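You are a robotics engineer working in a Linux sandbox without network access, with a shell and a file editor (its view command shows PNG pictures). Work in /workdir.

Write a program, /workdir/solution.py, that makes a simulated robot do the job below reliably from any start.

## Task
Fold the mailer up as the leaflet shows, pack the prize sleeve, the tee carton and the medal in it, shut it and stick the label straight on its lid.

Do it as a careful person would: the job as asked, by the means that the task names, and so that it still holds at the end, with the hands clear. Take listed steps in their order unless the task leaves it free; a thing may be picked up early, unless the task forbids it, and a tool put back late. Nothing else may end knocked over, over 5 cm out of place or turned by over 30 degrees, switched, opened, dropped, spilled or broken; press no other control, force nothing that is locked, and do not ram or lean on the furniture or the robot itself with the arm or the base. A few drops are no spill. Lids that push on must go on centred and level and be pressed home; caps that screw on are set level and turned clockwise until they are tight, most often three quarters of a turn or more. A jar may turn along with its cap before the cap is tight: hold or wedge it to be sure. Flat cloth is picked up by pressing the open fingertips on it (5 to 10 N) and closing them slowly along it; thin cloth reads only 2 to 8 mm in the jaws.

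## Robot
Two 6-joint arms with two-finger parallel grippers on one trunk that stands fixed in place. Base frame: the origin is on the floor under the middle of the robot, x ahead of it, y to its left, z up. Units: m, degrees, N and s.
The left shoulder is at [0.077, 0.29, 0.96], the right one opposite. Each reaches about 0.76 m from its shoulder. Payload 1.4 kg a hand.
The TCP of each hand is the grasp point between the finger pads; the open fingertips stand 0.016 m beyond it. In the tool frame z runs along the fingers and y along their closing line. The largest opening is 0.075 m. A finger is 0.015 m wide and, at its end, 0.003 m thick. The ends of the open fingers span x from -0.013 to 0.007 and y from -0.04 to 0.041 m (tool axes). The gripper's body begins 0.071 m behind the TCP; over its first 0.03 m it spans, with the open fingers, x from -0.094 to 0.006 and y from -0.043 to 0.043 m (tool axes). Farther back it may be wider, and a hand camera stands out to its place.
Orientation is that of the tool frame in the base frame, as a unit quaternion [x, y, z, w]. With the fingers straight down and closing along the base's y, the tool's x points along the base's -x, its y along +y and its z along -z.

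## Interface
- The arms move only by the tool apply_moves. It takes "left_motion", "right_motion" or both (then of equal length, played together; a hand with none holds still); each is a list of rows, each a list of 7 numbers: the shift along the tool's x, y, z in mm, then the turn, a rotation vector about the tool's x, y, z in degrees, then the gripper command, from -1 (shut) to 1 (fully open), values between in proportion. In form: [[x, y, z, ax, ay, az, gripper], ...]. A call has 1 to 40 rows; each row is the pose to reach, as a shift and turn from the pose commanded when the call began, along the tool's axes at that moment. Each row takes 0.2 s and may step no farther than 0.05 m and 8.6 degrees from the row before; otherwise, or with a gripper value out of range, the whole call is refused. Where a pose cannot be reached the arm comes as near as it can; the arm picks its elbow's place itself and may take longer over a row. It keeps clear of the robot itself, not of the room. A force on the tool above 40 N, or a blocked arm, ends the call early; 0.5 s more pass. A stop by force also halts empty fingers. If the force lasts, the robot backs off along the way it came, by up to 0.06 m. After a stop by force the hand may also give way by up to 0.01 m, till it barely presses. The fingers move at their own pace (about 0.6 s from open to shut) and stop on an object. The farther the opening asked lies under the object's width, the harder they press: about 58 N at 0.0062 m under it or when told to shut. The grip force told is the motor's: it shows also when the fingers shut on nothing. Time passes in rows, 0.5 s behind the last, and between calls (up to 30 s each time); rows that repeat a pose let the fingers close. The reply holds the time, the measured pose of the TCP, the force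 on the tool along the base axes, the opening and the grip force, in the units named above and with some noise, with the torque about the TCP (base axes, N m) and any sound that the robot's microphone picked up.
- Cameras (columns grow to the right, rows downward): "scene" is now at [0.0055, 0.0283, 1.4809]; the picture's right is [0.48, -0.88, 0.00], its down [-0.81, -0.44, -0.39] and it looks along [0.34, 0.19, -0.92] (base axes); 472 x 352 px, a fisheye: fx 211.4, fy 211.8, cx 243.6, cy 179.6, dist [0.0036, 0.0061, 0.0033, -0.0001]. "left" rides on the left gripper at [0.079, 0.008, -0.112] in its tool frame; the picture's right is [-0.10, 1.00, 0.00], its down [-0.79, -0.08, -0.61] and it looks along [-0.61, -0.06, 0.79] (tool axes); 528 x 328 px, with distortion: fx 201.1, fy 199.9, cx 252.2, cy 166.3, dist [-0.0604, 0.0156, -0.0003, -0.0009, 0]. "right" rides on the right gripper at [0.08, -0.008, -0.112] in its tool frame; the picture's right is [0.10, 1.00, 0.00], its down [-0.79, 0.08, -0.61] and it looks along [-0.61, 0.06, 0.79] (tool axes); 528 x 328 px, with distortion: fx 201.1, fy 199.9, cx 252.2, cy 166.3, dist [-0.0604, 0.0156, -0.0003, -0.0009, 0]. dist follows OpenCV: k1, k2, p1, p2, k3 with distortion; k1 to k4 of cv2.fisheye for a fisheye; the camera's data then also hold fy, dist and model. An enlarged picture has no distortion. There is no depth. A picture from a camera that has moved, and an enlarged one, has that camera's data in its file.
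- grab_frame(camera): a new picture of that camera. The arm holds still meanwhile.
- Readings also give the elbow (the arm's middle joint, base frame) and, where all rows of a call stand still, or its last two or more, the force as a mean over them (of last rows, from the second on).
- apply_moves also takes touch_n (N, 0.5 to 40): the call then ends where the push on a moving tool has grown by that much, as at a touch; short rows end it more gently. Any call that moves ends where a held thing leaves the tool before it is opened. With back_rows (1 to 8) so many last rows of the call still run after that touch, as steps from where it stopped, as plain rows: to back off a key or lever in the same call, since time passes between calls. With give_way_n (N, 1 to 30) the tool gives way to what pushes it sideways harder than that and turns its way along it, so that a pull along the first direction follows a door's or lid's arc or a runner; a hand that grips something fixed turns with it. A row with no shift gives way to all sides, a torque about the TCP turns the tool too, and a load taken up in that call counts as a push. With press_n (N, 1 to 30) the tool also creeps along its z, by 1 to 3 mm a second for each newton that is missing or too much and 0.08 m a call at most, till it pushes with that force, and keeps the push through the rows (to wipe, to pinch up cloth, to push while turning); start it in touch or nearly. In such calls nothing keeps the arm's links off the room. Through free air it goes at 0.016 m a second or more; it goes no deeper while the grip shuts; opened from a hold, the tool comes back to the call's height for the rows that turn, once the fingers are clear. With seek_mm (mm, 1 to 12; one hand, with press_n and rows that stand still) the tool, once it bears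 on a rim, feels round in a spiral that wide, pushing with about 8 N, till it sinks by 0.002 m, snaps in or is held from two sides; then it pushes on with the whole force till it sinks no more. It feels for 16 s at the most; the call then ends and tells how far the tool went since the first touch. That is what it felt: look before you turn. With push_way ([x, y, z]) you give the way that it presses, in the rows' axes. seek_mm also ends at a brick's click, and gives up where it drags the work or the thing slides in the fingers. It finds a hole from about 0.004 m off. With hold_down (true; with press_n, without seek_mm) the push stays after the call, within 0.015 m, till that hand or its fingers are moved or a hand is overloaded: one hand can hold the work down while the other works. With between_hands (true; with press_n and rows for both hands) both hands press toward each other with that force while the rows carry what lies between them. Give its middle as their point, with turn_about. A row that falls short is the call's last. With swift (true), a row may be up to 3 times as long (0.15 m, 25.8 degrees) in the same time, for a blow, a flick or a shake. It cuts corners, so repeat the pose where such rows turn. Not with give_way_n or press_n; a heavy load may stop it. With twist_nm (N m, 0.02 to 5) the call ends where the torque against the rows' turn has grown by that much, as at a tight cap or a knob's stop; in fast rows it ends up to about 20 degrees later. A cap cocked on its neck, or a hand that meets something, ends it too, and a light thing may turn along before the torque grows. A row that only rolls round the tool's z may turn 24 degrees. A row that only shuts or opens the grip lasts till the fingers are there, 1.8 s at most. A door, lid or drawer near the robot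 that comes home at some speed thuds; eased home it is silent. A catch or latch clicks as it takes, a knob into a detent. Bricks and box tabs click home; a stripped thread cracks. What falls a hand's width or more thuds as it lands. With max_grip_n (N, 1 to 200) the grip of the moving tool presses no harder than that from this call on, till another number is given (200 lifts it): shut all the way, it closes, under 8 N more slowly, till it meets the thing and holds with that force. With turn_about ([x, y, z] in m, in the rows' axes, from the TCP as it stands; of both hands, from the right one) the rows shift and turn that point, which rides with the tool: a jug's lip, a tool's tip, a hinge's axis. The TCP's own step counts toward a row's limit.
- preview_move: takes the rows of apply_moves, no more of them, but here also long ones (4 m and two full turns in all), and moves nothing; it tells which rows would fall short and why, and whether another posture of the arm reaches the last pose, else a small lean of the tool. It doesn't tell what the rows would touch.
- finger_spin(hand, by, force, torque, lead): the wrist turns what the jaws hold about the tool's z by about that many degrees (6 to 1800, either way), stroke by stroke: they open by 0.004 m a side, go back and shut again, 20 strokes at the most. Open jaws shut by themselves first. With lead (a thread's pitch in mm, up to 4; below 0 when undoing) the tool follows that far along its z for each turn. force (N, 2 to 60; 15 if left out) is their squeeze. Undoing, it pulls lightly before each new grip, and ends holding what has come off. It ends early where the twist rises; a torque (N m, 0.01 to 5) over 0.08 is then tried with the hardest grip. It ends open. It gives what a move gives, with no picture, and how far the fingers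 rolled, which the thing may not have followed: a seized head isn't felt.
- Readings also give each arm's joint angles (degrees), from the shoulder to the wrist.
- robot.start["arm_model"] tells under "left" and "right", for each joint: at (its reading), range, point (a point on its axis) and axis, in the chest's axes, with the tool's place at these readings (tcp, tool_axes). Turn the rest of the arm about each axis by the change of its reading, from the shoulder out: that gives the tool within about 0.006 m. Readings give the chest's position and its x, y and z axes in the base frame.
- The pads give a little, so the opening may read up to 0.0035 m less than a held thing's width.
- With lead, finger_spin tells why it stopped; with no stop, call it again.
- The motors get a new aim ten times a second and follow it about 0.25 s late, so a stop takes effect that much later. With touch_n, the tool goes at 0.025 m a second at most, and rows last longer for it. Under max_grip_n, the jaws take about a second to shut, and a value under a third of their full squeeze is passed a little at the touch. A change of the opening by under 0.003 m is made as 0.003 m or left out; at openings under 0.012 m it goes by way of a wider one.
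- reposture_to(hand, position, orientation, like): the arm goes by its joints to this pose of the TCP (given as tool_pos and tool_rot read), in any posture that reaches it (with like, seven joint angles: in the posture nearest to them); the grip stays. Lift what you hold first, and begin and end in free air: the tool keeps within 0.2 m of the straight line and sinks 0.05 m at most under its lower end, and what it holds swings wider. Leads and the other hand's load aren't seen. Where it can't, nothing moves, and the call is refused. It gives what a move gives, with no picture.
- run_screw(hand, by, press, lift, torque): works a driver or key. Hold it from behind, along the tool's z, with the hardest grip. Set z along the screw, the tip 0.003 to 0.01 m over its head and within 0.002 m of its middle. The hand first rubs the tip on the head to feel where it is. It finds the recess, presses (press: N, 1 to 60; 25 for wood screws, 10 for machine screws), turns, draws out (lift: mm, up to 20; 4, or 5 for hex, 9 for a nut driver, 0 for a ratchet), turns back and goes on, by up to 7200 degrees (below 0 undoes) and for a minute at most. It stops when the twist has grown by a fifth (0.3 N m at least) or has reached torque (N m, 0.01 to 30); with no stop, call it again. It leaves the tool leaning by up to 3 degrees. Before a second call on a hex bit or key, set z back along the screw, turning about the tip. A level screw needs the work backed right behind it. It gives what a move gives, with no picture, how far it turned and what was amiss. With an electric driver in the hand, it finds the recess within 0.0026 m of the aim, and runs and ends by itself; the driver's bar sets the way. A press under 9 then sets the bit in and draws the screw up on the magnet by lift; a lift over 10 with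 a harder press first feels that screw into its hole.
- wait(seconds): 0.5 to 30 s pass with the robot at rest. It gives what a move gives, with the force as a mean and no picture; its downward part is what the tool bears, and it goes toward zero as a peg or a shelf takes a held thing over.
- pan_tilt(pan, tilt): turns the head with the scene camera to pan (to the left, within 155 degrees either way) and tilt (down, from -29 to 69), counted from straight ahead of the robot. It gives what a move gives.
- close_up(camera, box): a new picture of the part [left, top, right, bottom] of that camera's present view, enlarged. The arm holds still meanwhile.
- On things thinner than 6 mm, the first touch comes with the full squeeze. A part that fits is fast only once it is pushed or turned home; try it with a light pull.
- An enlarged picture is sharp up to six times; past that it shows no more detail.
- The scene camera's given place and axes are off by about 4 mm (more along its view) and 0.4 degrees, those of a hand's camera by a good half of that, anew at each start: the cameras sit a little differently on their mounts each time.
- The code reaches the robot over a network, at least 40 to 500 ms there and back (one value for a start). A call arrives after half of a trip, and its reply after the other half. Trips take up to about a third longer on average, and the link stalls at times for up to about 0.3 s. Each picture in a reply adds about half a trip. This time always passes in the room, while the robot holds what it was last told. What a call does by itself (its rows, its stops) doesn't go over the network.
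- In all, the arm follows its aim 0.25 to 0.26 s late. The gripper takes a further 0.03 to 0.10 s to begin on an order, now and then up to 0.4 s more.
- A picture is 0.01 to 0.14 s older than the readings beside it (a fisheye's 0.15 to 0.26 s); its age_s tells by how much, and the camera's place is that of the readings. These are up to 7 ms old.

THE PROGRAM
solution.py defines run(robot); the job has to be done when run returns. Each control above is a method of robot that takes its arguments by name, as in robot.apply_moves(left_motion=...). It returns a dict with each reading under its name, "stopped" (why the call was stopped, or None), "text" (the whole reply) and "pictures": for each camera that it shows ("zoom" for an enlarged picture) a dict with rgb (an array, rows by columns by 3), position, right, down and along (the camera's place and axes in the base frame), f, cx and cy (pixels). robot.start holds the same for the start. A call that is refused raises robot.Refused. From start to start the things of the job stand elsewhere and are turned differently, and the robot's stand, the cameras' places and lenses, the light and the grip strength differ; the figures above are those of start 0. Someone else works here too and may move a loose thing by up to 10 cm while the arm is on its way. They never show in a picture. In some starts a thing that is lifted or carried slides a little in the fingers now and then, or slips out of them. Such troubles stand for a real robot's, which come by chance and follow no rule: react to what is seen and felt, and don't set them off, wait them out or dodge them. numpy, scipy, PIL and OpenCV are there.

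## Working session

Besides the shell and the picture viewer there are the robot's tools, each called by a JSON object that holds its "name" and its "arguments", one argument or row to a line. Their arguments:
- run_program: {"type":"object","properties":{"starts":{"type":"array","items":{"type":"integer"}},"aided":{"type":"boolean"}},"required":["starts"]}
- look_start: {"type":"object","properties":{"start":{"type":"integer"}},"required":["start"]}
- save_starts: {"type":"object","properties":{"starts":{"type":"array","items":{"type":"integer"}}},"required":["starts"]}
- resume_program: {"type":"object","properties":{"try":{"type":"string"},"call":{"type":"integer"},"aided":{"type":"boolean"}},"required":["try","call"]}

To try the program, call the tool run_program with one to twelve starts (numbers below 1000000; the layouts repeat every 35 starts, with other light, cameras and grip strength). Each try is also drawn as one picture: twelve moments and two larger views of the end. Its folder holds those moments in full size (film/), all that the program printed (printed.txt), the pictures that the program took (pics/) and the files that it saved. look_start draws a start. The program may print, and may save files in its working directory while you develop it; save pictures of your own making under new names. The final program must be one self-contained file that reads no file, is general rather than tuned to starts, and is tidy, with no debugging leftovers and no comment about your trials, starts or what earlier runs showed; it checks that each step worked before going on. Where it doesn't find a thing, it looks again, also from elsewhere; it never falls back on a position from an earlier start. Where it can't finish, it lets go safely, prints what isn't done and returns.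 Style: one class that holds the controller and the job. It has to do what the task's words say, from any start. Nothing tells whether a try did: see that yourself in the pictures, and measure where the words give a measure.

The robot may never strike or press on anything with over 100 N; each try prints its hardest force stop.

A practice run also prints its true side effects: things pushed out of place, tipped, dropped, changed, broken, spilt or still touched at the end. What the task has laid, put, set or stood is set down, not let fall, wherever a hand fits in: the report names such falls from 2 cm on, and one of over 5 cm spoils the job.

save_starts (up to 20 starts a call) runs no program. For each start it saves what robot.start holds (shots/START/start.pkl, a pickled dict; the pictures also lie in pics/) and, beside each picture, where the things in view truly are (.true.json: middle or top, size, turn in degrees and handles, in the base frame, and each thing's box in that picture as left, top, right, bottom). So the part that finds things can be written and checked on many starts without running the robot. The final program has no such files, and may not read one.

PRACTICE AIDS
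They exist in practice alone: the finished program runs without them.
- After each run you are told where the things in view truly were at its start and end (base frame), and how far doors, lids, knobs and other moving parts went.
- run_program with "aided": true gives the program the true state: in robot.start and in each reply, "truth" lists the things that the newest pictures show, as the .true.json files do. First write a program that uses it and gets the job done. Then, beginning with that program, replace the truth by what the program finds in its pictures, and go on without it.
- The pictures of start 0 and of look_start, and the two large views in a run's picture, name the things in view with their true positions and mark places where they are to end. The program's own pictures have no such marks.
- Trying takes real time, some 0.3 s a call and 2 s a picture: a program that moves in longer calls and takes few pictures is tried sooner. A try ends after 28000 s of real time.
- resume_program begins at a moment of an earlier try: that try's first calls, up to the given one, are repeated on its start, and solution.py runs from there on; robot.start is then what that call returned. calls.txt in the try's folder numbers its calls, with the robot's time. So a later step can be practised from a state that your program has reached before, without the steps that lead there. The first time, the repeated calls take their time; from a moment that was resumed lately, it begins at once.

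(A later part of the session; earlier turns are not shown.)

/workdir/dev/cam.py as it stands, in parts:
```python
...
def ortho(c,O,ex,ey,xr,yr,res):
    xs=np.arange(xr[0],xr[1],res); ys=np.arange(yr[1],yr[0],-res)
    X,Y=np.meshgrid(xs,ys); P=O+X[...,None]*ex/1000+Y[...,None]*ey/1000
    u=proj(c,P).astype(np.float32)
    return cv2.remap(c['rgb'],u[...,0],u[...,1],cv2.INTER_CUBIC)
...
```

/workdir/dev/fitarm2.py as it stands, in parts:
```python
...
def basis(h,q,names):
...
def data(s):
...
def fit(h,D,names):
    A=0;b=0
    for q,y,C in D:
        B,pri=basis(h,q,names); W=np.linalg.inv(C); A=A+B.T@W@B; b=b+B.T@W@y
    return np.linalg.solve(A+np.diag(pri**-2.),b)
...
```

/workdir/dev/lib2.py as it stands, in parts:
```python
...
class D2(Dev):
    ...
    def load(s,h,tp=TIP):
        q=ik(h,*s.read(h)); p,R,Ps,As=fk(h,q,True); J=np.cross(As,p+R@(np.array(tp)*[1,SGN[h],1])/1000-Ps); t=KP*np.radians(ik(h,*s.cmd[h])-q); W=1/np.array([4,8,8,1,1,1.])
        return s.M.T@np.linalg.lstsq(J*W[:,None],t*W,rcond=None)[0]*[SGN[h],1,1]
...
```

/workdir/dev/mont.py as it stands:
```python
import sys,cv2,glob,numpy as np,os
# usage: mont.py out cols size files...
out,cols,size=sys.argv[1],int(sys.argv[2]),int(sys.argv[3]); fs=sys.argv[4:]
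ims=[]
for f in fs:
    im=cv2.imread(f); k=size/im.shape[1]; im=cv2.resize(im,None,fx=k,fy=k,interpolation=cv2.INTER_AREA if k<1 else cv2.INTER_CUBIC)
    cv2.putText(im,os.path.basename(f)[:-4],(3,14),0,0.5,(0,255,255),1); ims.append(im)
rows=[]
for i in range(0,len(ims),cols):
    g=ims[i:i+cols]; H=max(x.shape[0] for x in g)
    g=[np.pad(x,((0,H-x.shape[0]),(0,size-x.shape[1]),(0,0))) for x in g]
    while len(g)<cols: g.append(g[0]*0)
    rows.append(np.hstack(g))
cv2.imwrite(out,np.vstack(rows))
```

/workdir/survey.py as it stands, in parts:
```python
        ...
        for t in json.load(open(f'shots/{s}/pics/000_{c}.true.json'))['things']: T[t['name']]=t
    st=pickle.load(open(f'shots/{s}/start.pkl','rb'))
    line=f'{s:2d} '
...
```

```bash
cd /workdir; cat dev/lagfit.py; head -c 1500 dev/fitarm.py; python3 dev/lagfit.py 2>&1 | tail -40
```

```text
import os; os.chdir('/tmp')
for f in('lib0','kin2','cal12'): exec(open(f'/workdir/dev/{f}.py').read())
from scipy.optimize import least_squares
np.set_printoptions(precision=2,suppress=True,linewidth=200)
for s in (12,14):
    L=pickle.load(open(f'/workdir/runs/027_start{s}/lag.pkl','rb'))
    for h in('left','right'):
        C=np.array([ik(h,*c[h]) for c,r in L]); Q=np.array([ik(h,*r[h]) for c,r in L]); G=np.array([gtorque(h,q) for q in Q])
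        if s==12 and h=='left':
            for i in range(1,21): print('mv',C[i]-C[i-1],'dq',Q[i]-C[i],'dp',(L[i][1][h][0]-L[i][0][h][0])*1000)
        out=[]; Qp=Q.copy()
        for j in range(6):
            def pred(x):
                c=C[1:,j]+x[1]+x[2]*G[1:,j]; f=abs(x[0]+x[3]*abs(G[1:,j]))
                return np.clip(Q[:-1,j],c-f,c+f)
            r=least_squares(lambda x:np.r_[pred(x)-Q[1:,j],x[2:]*.3],[0.3,0,0,0]); Qp[1:,j]=pred(r.x)
            out.append(f'{r.x} e{np.std(r.fun):.2f}')
        e=np.array([fk(h,a)[0]-fk(h,b)[0] for a,b in zip(Qp,Q)])*1000; e0=np.array([r[h][0]-c[h][0] for c,r in L])*1000
        print(s,h,' | '.join(out),'\n   rms',e.std(0),'raw',e0.mean(0),e0.std(0))
import sys; sys.path.insert(0,'dev')
from pnp import *
np.set_printoptions(precision=2,suppress=True,linewidth=220)
def jac(h,q):
    p,R,Ps,As=fk(h,q,True); return np.vstack([np.cross(As,p-Ps).T,As.T])
def gtorque(h,q):
    p,R,Ps,As=fk(h,q,True)
    com=[None,(Ps[1]+Ps[2])/2,(Ps[2]+Ps[3])/2,(Ps[3]+Ps[4])/2,Ps[4]+R[:,2]*0.01,Ps[4]+R[:,2]*0.07]; m=[0,1.2,0.9,0.45,0.4,0.7]
    t=np.zeros(6)
    for i in range(6):
        for j in range(max(i,1),6): t[i]+=As[i]@np.cross(com[j]-Ps[i],[0,0,-9.81*m[j]])
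    return t
if __name__=='__main__':
  for s in (12,14,18):
    out,T=pickle.load(open(f'dev/pnp{s}.pkl','rb'))
    for H in ('right',) if s==12 else ('left','right'):
        print(s,H); prev=None
        for h,c,r,cmd,x,ok,q,n in out:
            if h!=H: continue
            p=np.array(r[h+'_tool_pos']); Rr=Rot.from_quat(r[h+'_tool_rot']).as_matrix(); dR=Rot.from_rotvec(x[:3]).as_matrix()
            pt=c['position']+x[3:]+dR@(p-c['position']); qq=joints(r,h)
            dq=np.degrees(np.linalg.solve(jac(h,qq),np.r_[pt-p,x[:3]]))
            if ok.sum()>90 and s!=18: print(ok.sum(),'q',qq.round(0),'dq',dq,'tau',gtorque(h,qq)[1:5],'dir',None if prev is None else np.sign(qq-prev).astype(int))
            prev=qq
mv [-0.   -0.39  1.   -0.91 -0.17  0.91] dq [-0.27 -0.24  0.22 -0.03 -0.28 -0.59] dp [-0.38  1.51  0.37]
mv [ 0.38  0.98  1.22 -3.17  2.18  0.85] dq [-0.23 -0.39  0.02  0.17 -0.42 -0.49] dp [0.15 0.67 2.01]
mv [0. 0. 0. 0. 0. 0.] dq [-0.2  -0.41  0.17 -0.06 -0.32 -0.23] dp [0.05 0.57 1.71]
mv [ 0.4   4.26 -0.42 -3.67  0.1   1.72] dq [ 0.18 -0.43  0.45  0.19  0.35 -0.11] dp [-2.72  0.63  0.04]
mv [-0.37 -0.06 -0.76  2.02 -0.53 -0.72] dq [ 0.2  -0.31  0.51 -0.34  0.29  0.13] dp [-1.53 -0.2  -0.12]
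mv [-0.02 -0.49  0.85 -1.73 -0.45  0.41] dq [ 0.2   0.22 -0.36  0.42  0.21  0.06] dp [ 0.08 -0.86 -0.27]
mv [0. 0. 0. 0. 0. 0.] dq [ 0.2   0.22 -0.36  0.42  0.21  0.06] dp [ 0.08 -0.86 -0.27]
mv [ 0.23  0.84 -1.5   0.77 -1.3   1.11] dq [ 0.05 -0.44  0.77 -0.38  0.34 -0.24] dp [-2.34  1.43 -0.58]
mv [-0.11  0.32 -0.64  0.8  -0.85  1.74] dq [ 0.16 -0.23  0.25 -0.12  0.52 -0.37] dp [-0.46  0.85  0.34]
mv [12.17 -9.63 -1.47 21.57  8.9   8.43] dq [-0.08  0.23  0.43 -0.46 -0.11 -0.3 ] dp [-0.76  0.79 -2.9 ]
mv [-0.13 -1.23  2.09 -0.87 -1.05 -0.88] dq [-0.02  0.34 -0.18 -0.03  0.24  0.08] dp [ 0.96  0.33 -0.75]
mv [-0.2  -0.74  0.87 -0.33 -0.28 -1.17] dq [ 0.12  0.41 -0.28  0.15  0.2   0.4 ] dp [ 0.22 -0.54 -0.91]
mv [0. 0. 0. 0. 0. 0.] dq [ 0.13  0.39 -0.26  0.15  0.2   0.4 ] dp [ 0.12 -0.54 -0.91]
mv [-1.87  0.09  0.54 -1.28 -3.88 -0.25] dq [ 0.18  0.22 -0.19  0.34  0.29  0.03] dp [-0.58  0.05 -0.55]
mv [-1.1  -0.8   1.96 -1.27 -0.83 -0.02] dq [ 0.29  0.34 -0.31  0.39  0.33  0.1 ] dp [-0.48 -0.59 -0.65]
mv [ 0.44  0.02 -0.72  1.25  0.35  0.85] dq [-0.06  0.33  0.35 -0.49  0.06 -0.33] dp [-0.31  0.94 -2.89]
mv [0. 0. 0. 0. 0. 0.] dq [-0.    0.36  0.32 -0.39 -0.04 -0.25] dp [-0.81  0.44 -2.99]
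mv [ 4.06 -0.99  2.4  -1.39  3.11  6.11] dq [-0.28  0.48 -0.32  0.31 -0.25 -0.15] dp [ 0.34  0.83 -1.17]
mv [-0.3   1.06 -2.26  3.5  -0.76 -0.48] dq [ 0.05 -0.36  0.28 -0.04  0.12  0.18] dp [-0.91  0.42  0.46]
mv [-23.07  18.37 -14.05  -0.3  -35.84   1.15] dq [ 0.01 -0.39  0.47 -0.17  0.16 -0.39] dp [-1.38  0.7  -0.1 ]
12 left [0.17 0.02 0.   0.  ] e0.09 | [ 0.36 -0.01 -0.01 -0.  ] e0.10 | [ 0.84  0.22 -0.02 -0.11] e0.17 | [ 0.13  0.05 -0.11  0.19] e0.17 | [ 0.27 -0.03  0.33 -0.3 ] e0.15 | [ 0.25 -0.05  0.    0.  ] e0.13 
   rms [0.73 0.59 0.73] raw [-0.73  0.11 -0.5 ] [0.83 0.86 1.61]
12 right [0.12 0.03 0.   0.  ] e0.08 | [ 0.13  0.09 -0.01  0.03] e0.12 | [ 0.67  2.65 -0.52 -0.05] e0.23 | [ 0.25 -0.17  0.25  0.2 ] e0.22 | [0.23 0.03 0.24 0.16] e0.14 | [0.19 0.02 0.   0.  ] e0.13 
   rms [0.8  0.53 0.79] raw [-0.28 -0.07 -0.51] [0.87 0.75 1.56]
14 left [ 0.2 -0.   0.   0. ] e0.14 | [ 0.19 -0.25  0.04  0.03] e0.17 | [ 0.89  0.07 -0.02 -0.11] e0.20 | [ 0.32 -0.35  0.76 -0.13] e0.24 | [ 0.33 -0.04  0.15 -0.08] e0.14 | [0.27 0.13 0.   0.  ] e0.18 
   rms [0.76 0.81 1.02] raw [-0.17 -0.04 -0.22] [1.07 1.17 1.68]
14 right [0.15 0.04 0.   0.  ] e0.13 | [ 0.28 -0.01  0.02  0.01] e0.18 | [-2.14  1.83 -0.4   0.48] e0.28 | [ 0.09  0.08 -0.24  0.23] e0.25 | [ 0.27 -0.02 -0.09  0.12] e0.17 | [0.15 0.04 0.   0.  ] e0.17 
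   rms [1.13 0.73 1.15] raw [ 0.24  0.26 -0.5 ] [1.17 0.8  1.75]
```

```bash
cd /workdir; python3 dev/fitarm2.py 2>&1 | tail -14 | cut -c1-220; python3 - <<'E'
import pickle
st=pickle.load(open('/workdir/shots/12/start.pkl','rb'))
print(st.keys())
for k,v in st['pictures'].items(): print(k,{a:(b.shape if a=='rgb' else b) for a,b in v.items()})
E
```

```text
['off', 'cam'] LOO mm [1.83 2.73 1.92] deg [0.29 0.32 0.36]
['off', 'cam', 'sag'] LOO mm [1.62 2.61 1.54] deg [0.32 0.31 0.36]
    12 left [ 0.65  0.62 -0.45 -1.23  0.71  1.09] [-0.1  2.4  0.4 10.7 -1.7  3.3 -2.1 -6.2 -6.6 -3.3  0.1  0.4  2.4 -3.9 -0.4]
    12 right [-1.28 -0.76 -0.15  0.12 -2.69 -1.19] [  1.3   2.4  11.6  20.3  -3.    1.3  -3.8  -1.4 -20.   -0.5  -0.6   1.7  -1.5  -1.8  -0.2]
    14 left [ 0.8  -3.92  3.55 -4.2   0.79  2.47] [  4.2  -2.   22.7  42.7  -7.5   2.   -4.2 -20.9 -21.2  -2.6  -2.3   4.4   1.8  -3.7  -0.1]
    14 right [-0.71 -0.18  0.12  1.14 -2.74  1.82] [  1.5   1.6  14.9  21.6   5.4  -2.5  -2.5  -1.6 -26.8  -3.9   0.6   3.2  -0.9  -0.    0.5]
    18 right [-0.59 -0.9   0.39 -0.53 -1.27  3.08] [  1.5   1.8  10.3  22.   -1.7  -1.   -3.7  -1.  -23.3  -2.6  -0.8   4.6  -2.1  -3.1   1.4]
['off', 'cam', 'sag', 'base'] LOO mm [1.17 2.54 1.21] deg [0.25 0.24 0.34]
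['off', 'cam', 'sag', 'base', 'len'] LOO mm [1.15 2.48 1.16] deg [0.21 0.19 0.34]
['off', 'cam', 'sag', 'base', 'play'] LOO mm [1.13 2.47 1.21] deg [0.26 0.25 0.34]
['off', 'cam', 'sag', 'base', 'gain'] LOO mm [1.09 2.53 1.02] deg [0.22 0.19 0.37]
['off', 'cam', 'sag', 'base', 'gain', 'play', 'len'] LOO mm [1.06 2.46 1.06] deg [0.21 0.21 0.37]
dict_keys(['stopped', 'text', 'time_s', 'left_tool_pos', 'left_tool_rot', 'left_ft_force', 'left_wrist_torque', 'left_width', 'left_finger_force', 'left_joint angles', 'left_elbow', 'right_tool_pos', 'right_tool_rot', 'right_ft_force', 'right_wrist_torque', 'right_width', 'right_finger_force', 'right_joint angles', 'right_elbow', 'chest position', 'chest axes', 'head pan, tilt', 'pictures', 'arm_model'])
scene {'position': array([ 0.0416, -0.0077,  1.5199]), 'right': array([-0.0882, -0.9961,  0.    ]), 'down': array([-0.6005,  0.0532, -0.7979]), 'along': array([ 0.7948, -0.0704, -0.6028]), 'f': 211.4, 'cx': 243.6, 'cy': 179.6, 'fy': 211.8, 'dist': array([ 0.0036,  0.0061,  0.0033, -0.0001]), 'model': 'fisheye', 'age_s': 0.18, 'rgb': (352, 472, 3)}
right {'position': array([ 0.1871, -0.0656,  1.0621]), 'right': array([-0.1017,  0.9949, -0.0019]), 'down': array([0.7857, 0.0814, 0.6132]), 'along': array([ 0.6103,  0.0609, -0.7899]), 'f': 201.1, 'cx': 252.2, 'cy': 166.3, 'fy': 199.9, 'dist': array([-0.0604,  0.0156, -0.0003, -0.0009,  0.    ]), 'model': 'radial', 'age_s': 0.044, 'rgb': (328, 528, 3)}
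left {'position': array([0.1586, 0.4964, 1.1182]), 'right': array([0.0945, 0.9954, 0.0133]), 'down': array([ 0.7866, -0.0828,  0.6119]), 'along': array([ 0.6102, -0.0473, -0.7909]), 'f': 201.1, 'cx': 252.2, 'cy': 166.3, 'fy': 199.9, 'dist': array([-0.0604,  0.0156, -0.0003, -0.0009,  0.    ]), 'model': 'radial', 'age_s': 0.02, 'rgb': (328, 528, 3)}
```

```bash
cd /workdir; cat > /tmp/a.py <<'E'
import sys; sys.path.insert(0,'dev')
from fitarm2 import *
names=['off','cam','sag','base']
for s in (12,14,18):
  for h,D in data(s).items():
    if len(D)<8: print(s,h,len(D)); continue
    print(s,h); prev=None
    for i,(q,y,C) in enumerate(D):
        w=fit(h,D[:i]+D[i+1:],names); e=y-basis(h,q,names)[0]@w
        print('  ',(e[:3]*1000).round(1),np.degrees(e[3:]).round(1),'sd',(np.sqrt(np.diag(C))[:3]*1000).round(1),'q',q.round(0),None if prev is None else int(np.sign(q[0]-prev[0]))); prev=q
E
python3 /tmp/a.py | head -50; head -30 dev/fitarm3.py; head -30 dev/fitarm4.py
```

```text
12 left
   [ 1.  -0.9  1. ] [ 0.4 -0.2  0.4] sd [0.3 0.4 0.4] q [ 48.  14. 124.  25. 108. -46.] None
   [-2.9 -1.5 -0.6] [-0.3 -0.2 -0.4] sd [0.4 0.5 0.3] q [ 39.  58.  41.  78. 109.  10.] -1
   [-1.1 -0.7 -0.2] [-0.   0.1 -0.3] sd [0.4 0.5 0.4] q [34. 60. 46. 77. 70. 36.] -1
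   [ 1.   0.9 -0.6] [-0.2 -0.1  0.2] sd [0.4 0.5 0.3] q [35. 68. 27. 88. 79. 19.] 1
   [-0.9 -1.1 -0.1] [ 0.1  0.2 -0.1] sd [0.4 0.5 0.4] q [ 30.  22. 105.  34.  58.  60.] -1
   [ 0.2  0.1 -0.3] [-0.  -0.2  0.1] sd [0.6 0.8 0.6] q [36. 22. 96. 50. 50. 54.] 1
   [-0.2  3.7 -0.1] [-0.   0.1  0.2] sd [0.6 0.5 0.6] q [39. 54. 39. 80. 70. 72.] 1
   [2.  1.3 1.7] [-0.5 -0.2 -0.3] sd [0.5 0.8 0.5] q [31. 70. 16. 82. 65. 35.] -1
   [-1.1 -1.   0.3] [ 0.   0.1 -0.2] sd [0.4 0.4 0.3] q [ 20.  30. 113.  22.  60.  80.] -1
   [2.  0.7 0.6] [0.3 0.2 0.3] sd [0.4 0.4 0.3] q [20. 37. 96. 32. 70. 89.] 1
12 right
   [0.7 2.5 1.8] [-0.2  0.1  0.1] sd [0.3 0.3 0.4] q [17. 55. 67. 74. 66. 17.] None
   [-0.8  0.9 -0.4] [-0.2 -0.  -0.2] sd [0.4 0.5 0.4] q [46. 52. 56. 70. 90.  8.] 1
   [-0.4 -0.4  0.4] [-0.  0.  0.] sd [0.3 0.4 0.4] q [33. 48. 68. 64. 68. -4.] -1
   [-0.3  0.3 -0.4] [ 0.1 -0.1  0.1] sd [0.3 0.3 0.4] q [31. 65. 50. 74. 55.  3.] -1
   [ 0.  -0.9 -0.3] [-0.   0.1 -0.1] sd [0.3 0.4 0.3] q [41. 47. 70. 59. 80. 17.] 1
   [-0.3  1.2 -0.3] [ 0.1 -0.2  0.1] sd [0.4 0.4 0.3] q [37. 68. 37. 81. 80. 70.] -1
   [0.2 0.1 0.6] [-0.1  0.2  0.1] sd [0.3 0.3 0.4] q [ 26.  37.  87.  59.  71. -47.] -1
   [ 1.2 -0.4  0.3] [ 0.1 -0.3 -0.1] sd [0.4 0.4 0.3] q [ 32.  41.  68.  52.  85. -64.] 1
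   [ 0.6 -1.   0.3] [-0.1  0.  -0.2] sd [0.3 0.4 0.4] q [34. 28. 99. 38. 66. 45.] 1
   [ 0.6 -0.5 -0.1] [0.2 0.  0.1] sd [0.3 0.3 0.4] q [ 29.  48.  76.  69.  58. -29.] -1
   [-1.  -0.2 -0. ] [-0.1  0.2 -0.2] sd [0.3 0.3 0.4] q [ 35.  37.  88.  47. 102.   0.] 1
   [-0.2 -2.8 -0.1] [ 0.2 -0.2 -0. ] sd [0.4 0.4 0.3] q [44. 66. 32. 77. 91. 82.] 1
   [-0.4  2.   0.1] [-0.1 -0.   0.3] sd [0.4 0.3 0.4] q [ 39.  25. 103.  29.  96. -54.] -1
14 left
   [ 1.8 -3.2 -1.7] [0.5 0.9 0.4] sd [0.3 0.4 0.5] q [ 53.  23. 111.  32. 110. -40.] None
   [ 0.6 -1.3  2.2] [ 0.2 -0.7 -0.1] sd [0.4 0.4 0.4] q [ 40.  46.  73.  38. 109. -61.] -1
   [-1.  -0.2  1. ] [0.2 0.4 0.2] sd [0.3 0.4 0.4] q [30. 35. 91. 54. 85. 31.] -1
   [-0.6  3.6  2.6] [ 0.1 -0.4  0.2] sd [0.4 0.4 0.4] q [ 20.  42.  71.  63.  77. -29.] -1
   [0.2 3.3 1.6] [ 0.1 -0.6 -0.1] sd [0.3 0.4 0.4] q [15. 35. 96. 35. 70. 24.] -1
   [3.7 2.6 3.6] [0.2 0.1 0.7] sd [0.4 0.4 0.5] q [ 22.  32.  87.  66.  83. -28.] 1
   [ 2.1  6.4 -1.5] [-1.1 -0.2 -0.1] sd [0.5 0.7 0.4] q [35. 45. 71. 48. 62. 30.] 1
   [ 0.4  0.9 -1. ] [0.  0.2 0.4] sd [0.4 0.4 0.3] q [37. 33. 88. 47. 96.  8.] 1
   [-0.7  2.  -2.6] [-0.1  0.2  0.3] sd [0.4 0.5 0.3] q [45. 46. 67. 60. 96. 18.] 1
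   [0.8 0.  2.1] [0.3 0.2 0.1] sd [0.4 0.4 0.4] q [ 22.  22. 113.  30.  86.  50.] -1
   [ 0.7 -0.2  0.4] [0.3 0.1 0.2] sd [0.4 0.4 0.4] q [ 27.  28. 102.  31.  96.  62.] 1
   [ 2.2  3.2 -0. ] [-0.6  0.2  0.4] sd [0.5 0.5 0.3] q [32. 40. 78. 55. 56. 41.] 1
   [ 0.8  3.2 -0.2] [-0.3  0.2  0.4] sd [0.3 0.3 0.3] q [32. 40. 90. 43. 65. 11.] -1
   [-2.8  4.6  2.7] [-0.5 -0.5  0.2] sd [0.4 0.4 0.3] q [18. 56. 59. 62. 65. 50.] -1
   [ -1.3 -10.6  -3.4] [-0.2 -0.  -1.6] sd [0.4 0.4 0.4] q [19. 72. 27. 88. 73.  2.] 1
   [-1.7 -9.6 -3.2] [-0.2  0.1 -1.4] sd [0.4 0.3 0.4] q [19. 72. 28. 88. 74.  2.] 1
14 right
   [ 0.6 -0.1  0. ] [-0.2 -0.1 -0.3] sd [0.4 0.5 0.4] q [41. 42. 74. 62. 90.  2.] None
   [-1.5  1.  -0.4] [0.1 0.3 0.3] sd [0.4 0.5 0.4] q [ 35.  62.  32.  78.  97. -15.] -1
   [0.  0.8 0.4] [-0.2  0.2  0. ] sd [0.4 0.4 0.4] q [ 27.  43.  77.  63.  68. -12.] -1
   [-0.4 -0.   0.6] [ 0.1 -0.2  0.1] sd [0.3 0.3 0.4] q [25. 60. 61. 72. 56. -4.] -1
   [ 0.  -0.7 -0.2] [-0.2  0.1 -0.2] sd [0.4 0.4 0.4] q [34. 40. 84. 54. 80. 11.] 1
   [-0.3  0.4 -0.6] [ 0.1 -0.2  0.1] sd [0.4 0.4 0.3] q [32. 56. 59. 72. 80. 65.] -1
   [ 0.6 -0.   0.3] [ 0.  -0.1  0. ] sd [0.4 0.3 0.4] q [ 18.  34.  92.  60.  71. -55.] -1
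import sys; sys.path.insert(0,'dev')
from fitarm2 import *
import fitarm2
def dirs(s):
    out,T=pickle.load(open(f'dev/pnp{s}.pkl','rb')); res={}
    for H in('left','right'):
        prev=(np.array([0.22,0.45 if H=='left' else -.45,0.98]),DOWN); st=np.zeros(6); qo=ik(H,*prev)
        for h,c,r,cmd,x,ok,q,n in out:
            if h!=H: continue
            p=np.array(r[h+'_tool_pos']); R=Rot.from_quat(r[h+'_tool_rot']).as_matrix(); rv=Rot.from_matrix(prev[1].T@R).as_rotvec()
            for u in np.linspace(0,1,21)[1:]:
                qq=ik(H,prev[0]+(p-prev[0])*u,prev[1]@Rot.from_rotvec(rv*u).as_matrix())
                if qq is None: continue
                st=np.clip(st+(qq-qo)/0.3,-1,1); qo=qq
            res[tuple(joints(r,h))]=st.copy(); prev=(p,R)
    return res
DIR={}
for s in (12,14,18): DIR.update(dirs(s))
b0=basis
def basis2(h,q,names):
    B,pri=b0(h,q,names); p,R,Ps,As=fk(h,q,True); J=np.vstack([np.cross(As,p-Ps).T,As.T]); cols=list(B.T); pri=list(pri)
    if 'dir' in names:
        for i in range(6): cols.append(J[:,i]*DIR[tuple(q)][i]); pri.append(0.005)
    if 'blank' in names:
        for a in np.eye(3): cols.append(np.r_[a,0,0,0]); pri.append(.0006)
        a=np.array([0,0,1]); cols.append(np.r_[np.cross(a,p-[.39,0.03,0]),a]); pri.append(.006)
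    return np.array(cols).T,np.array(pri)
fitarm2.basis=basis2
if __name__=='__main__':
  DD={s:data(s) for s in (12,14,18)}
import sys; sys.path.insert(0,'dev')
from fitarm3 import *
names=['off','cam','sag','dir','blank','base']
for s in (12,14):
  for h,D in data(s).items():
    if len(D)<8 or (s,h)==(12,'left'): continue
    w=fit(h,D,names); print(s,h)
    for q,y,C in D:
        e=y-basis2(h,q,names)[0]@w; p,R=fk(h,q); a=np.arctan2(p[1]-(.3 if h=='left' else -.3),p[0]-.06); Rz=rot('z',np.degrees(a))
        print(q.round(0),DIR[tuple(q)].round(0),'res',Rz.T@e[:3]*1000,np.degrees(Rz.T@e[3:]),'sd',np.sqrt(np.diag(C))[:3]*1000)
```

```bash
cd /workdir; for d in runs/*; do n=$(ls $d/pics 2>/dev/null | wc -l); [ $n -gt 0 ] && echo $d $n; done | tail; ls runs/068_start12 runs/068_start12/pics | head -50; cat runs/068_start12/pics/*zoom.json | head -60 | tr -d ' \n' | head -c 1200; df -h /workdir | tail -1; nproc; free -g | head -2
```

```text
runs/059_start12 38
runs/060_start12 32
runs/061_start12 64
runs/062_start12 70
runs/063_start12 44
runs/064_start12 34
runs/065_start12 26
runs/066_start12 20
runs/067_start12 22
runs/068_start12 34
runs/068_start12:
calls.txt
film
film.png
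log.txt
pics
printed.txt
solution.py
v_004_top.png
v_007_pre.png
v_009_in.png
v_011_grip.png
v_013_peel.png
v_015_peel2.png
v_016_sc.png
v_018_over.png
v_020_laid.png
v_021_sc.png
v_025_press.png
v_027_open.png
v_029_out.png
v_033_sc.png

runs/068_start12/pics:
520_zoom.json
520_zoom.png
521_scene.json
521_scene.png
522_zoom.json
522_zoom.png
524_right.json
524_right.png
527_right.json
527_right.png
529_right.json
529_right.png
531_right.json
531_right.png
533_right.json
533_right.png
535_right.json
535_right.png
536_zoom.json
536_zoom.png
538_right.json
538_right.png
540_right.json
540_right.png
541_zoom.json
541_zoom.png
{"position":[0.0212,0.0,1.4883],"right":[0.0007,-1.0,0.0],"down":[-0.8669,-0.0006,-0.4985],"along":[0.4985,0.0004,-0.8669],"f":1061.7,"cx":324.7,"cy":239.0,"age_s":0.199}{"position":[0.0212,0.0,1.4883],"right":[0.0008,-1.0,0.0],"down":[-0.8669,-0.0007,-0.4985],"along":[0.4985,0.0004,-0.8669],"f":1061.7,"cx":324.7,"cy":239.0,"age_s":0.184}{"position":[0.0212,0.0,1.4883],"right":[0.0008,-1.0,0.0],"down":[-0.8669,-0.0007,-0.4985],"along":[0.4985,0.0004,-0.8669],"f":1760.8,"cx":-117.4,"cy":607.6,"age_s":0.185}{"position":[0.0212,0.0,1.4883],"right":[0.0008,-1.0,0.0],"down":[-0.8669,-0.0007,-0.4985],"along":[0.4985,0.0004,-0.8669],"f":1625.6,"cx":375.8,"cy":280.9,"age_s":0.207}{"position":[0.0212,0.0001,1.4883],"right":[0.0008,-1.0,0.0],"down":[-0.8669,-0.0007,-0.4985],"along":[0.4985,0.0004,-0.8669],"f":1625.6,"cx":375.8,"cy":280.9,"age_s":0.19}/dev/vda        252G  2.2G   79G   3% /
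2
               total        used        free      shared  buff/cache   available
Mem:               3           0           3           0           0           3
```

```bash
cd /workdir; python3 dev/mont.py t.png 3 520 runs/046_start12/v_097_end.png runs/047_start12/v_070_sc.png runs/048_start12/v_061_ears.png runs/060_start12/v_020_sc.png runs/067_start12/v_009_frest.png runs/068_start12/v_033_sc.png; python3 -c "
import cv2
for f in ['046_start12/v_097_end','068_start12/v_033_sc']: print(cv2.imread('/workdir/runs/'+f+'.png').shape)"
```

```text
(472, 472, 3)
(472, 472, 3)
```

View /workdir/t.png

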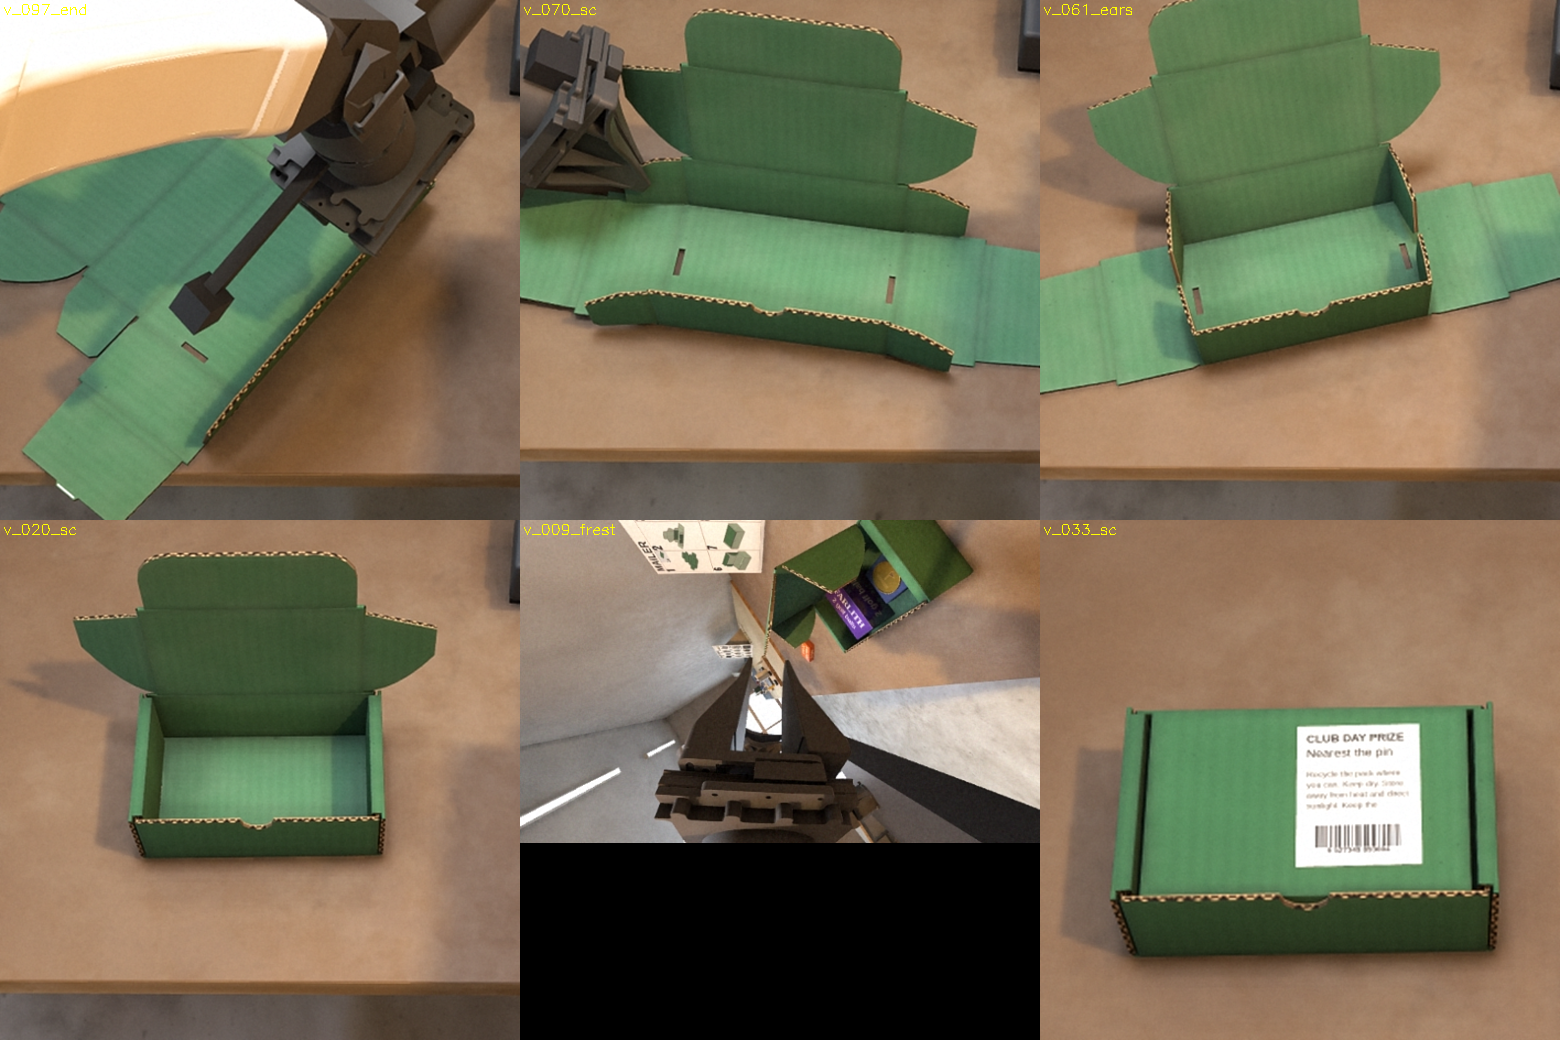

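```bash
cd /workdir; cat > /tmp/a.py <<'E'
import sys,json,pickle; sys.path.insert(0,'dev')
from cam import *
ims=[]
for s in range(35):
    c=pickle.load(open(f'shots/{s}/start.pkl','rb'))['pictures']['scene']
    im=ortho(c,np.array([0,0,.74]),np.array([0,-1,0.]),np.array([1,0,0.]),(-700,700),(100,950),4.5)[:,:,::-1].copy()
    cv2.putText(im,str(s),(3,14),0,.5,(0,255,255),1); ims.append(im)
cv2.imwrite('t.png',np.vstack([np.hstack(ims[i:i+5]) for i in range(0,35,5)]))
E
python3 /tmp/a.py
```

```text
(no output)
```

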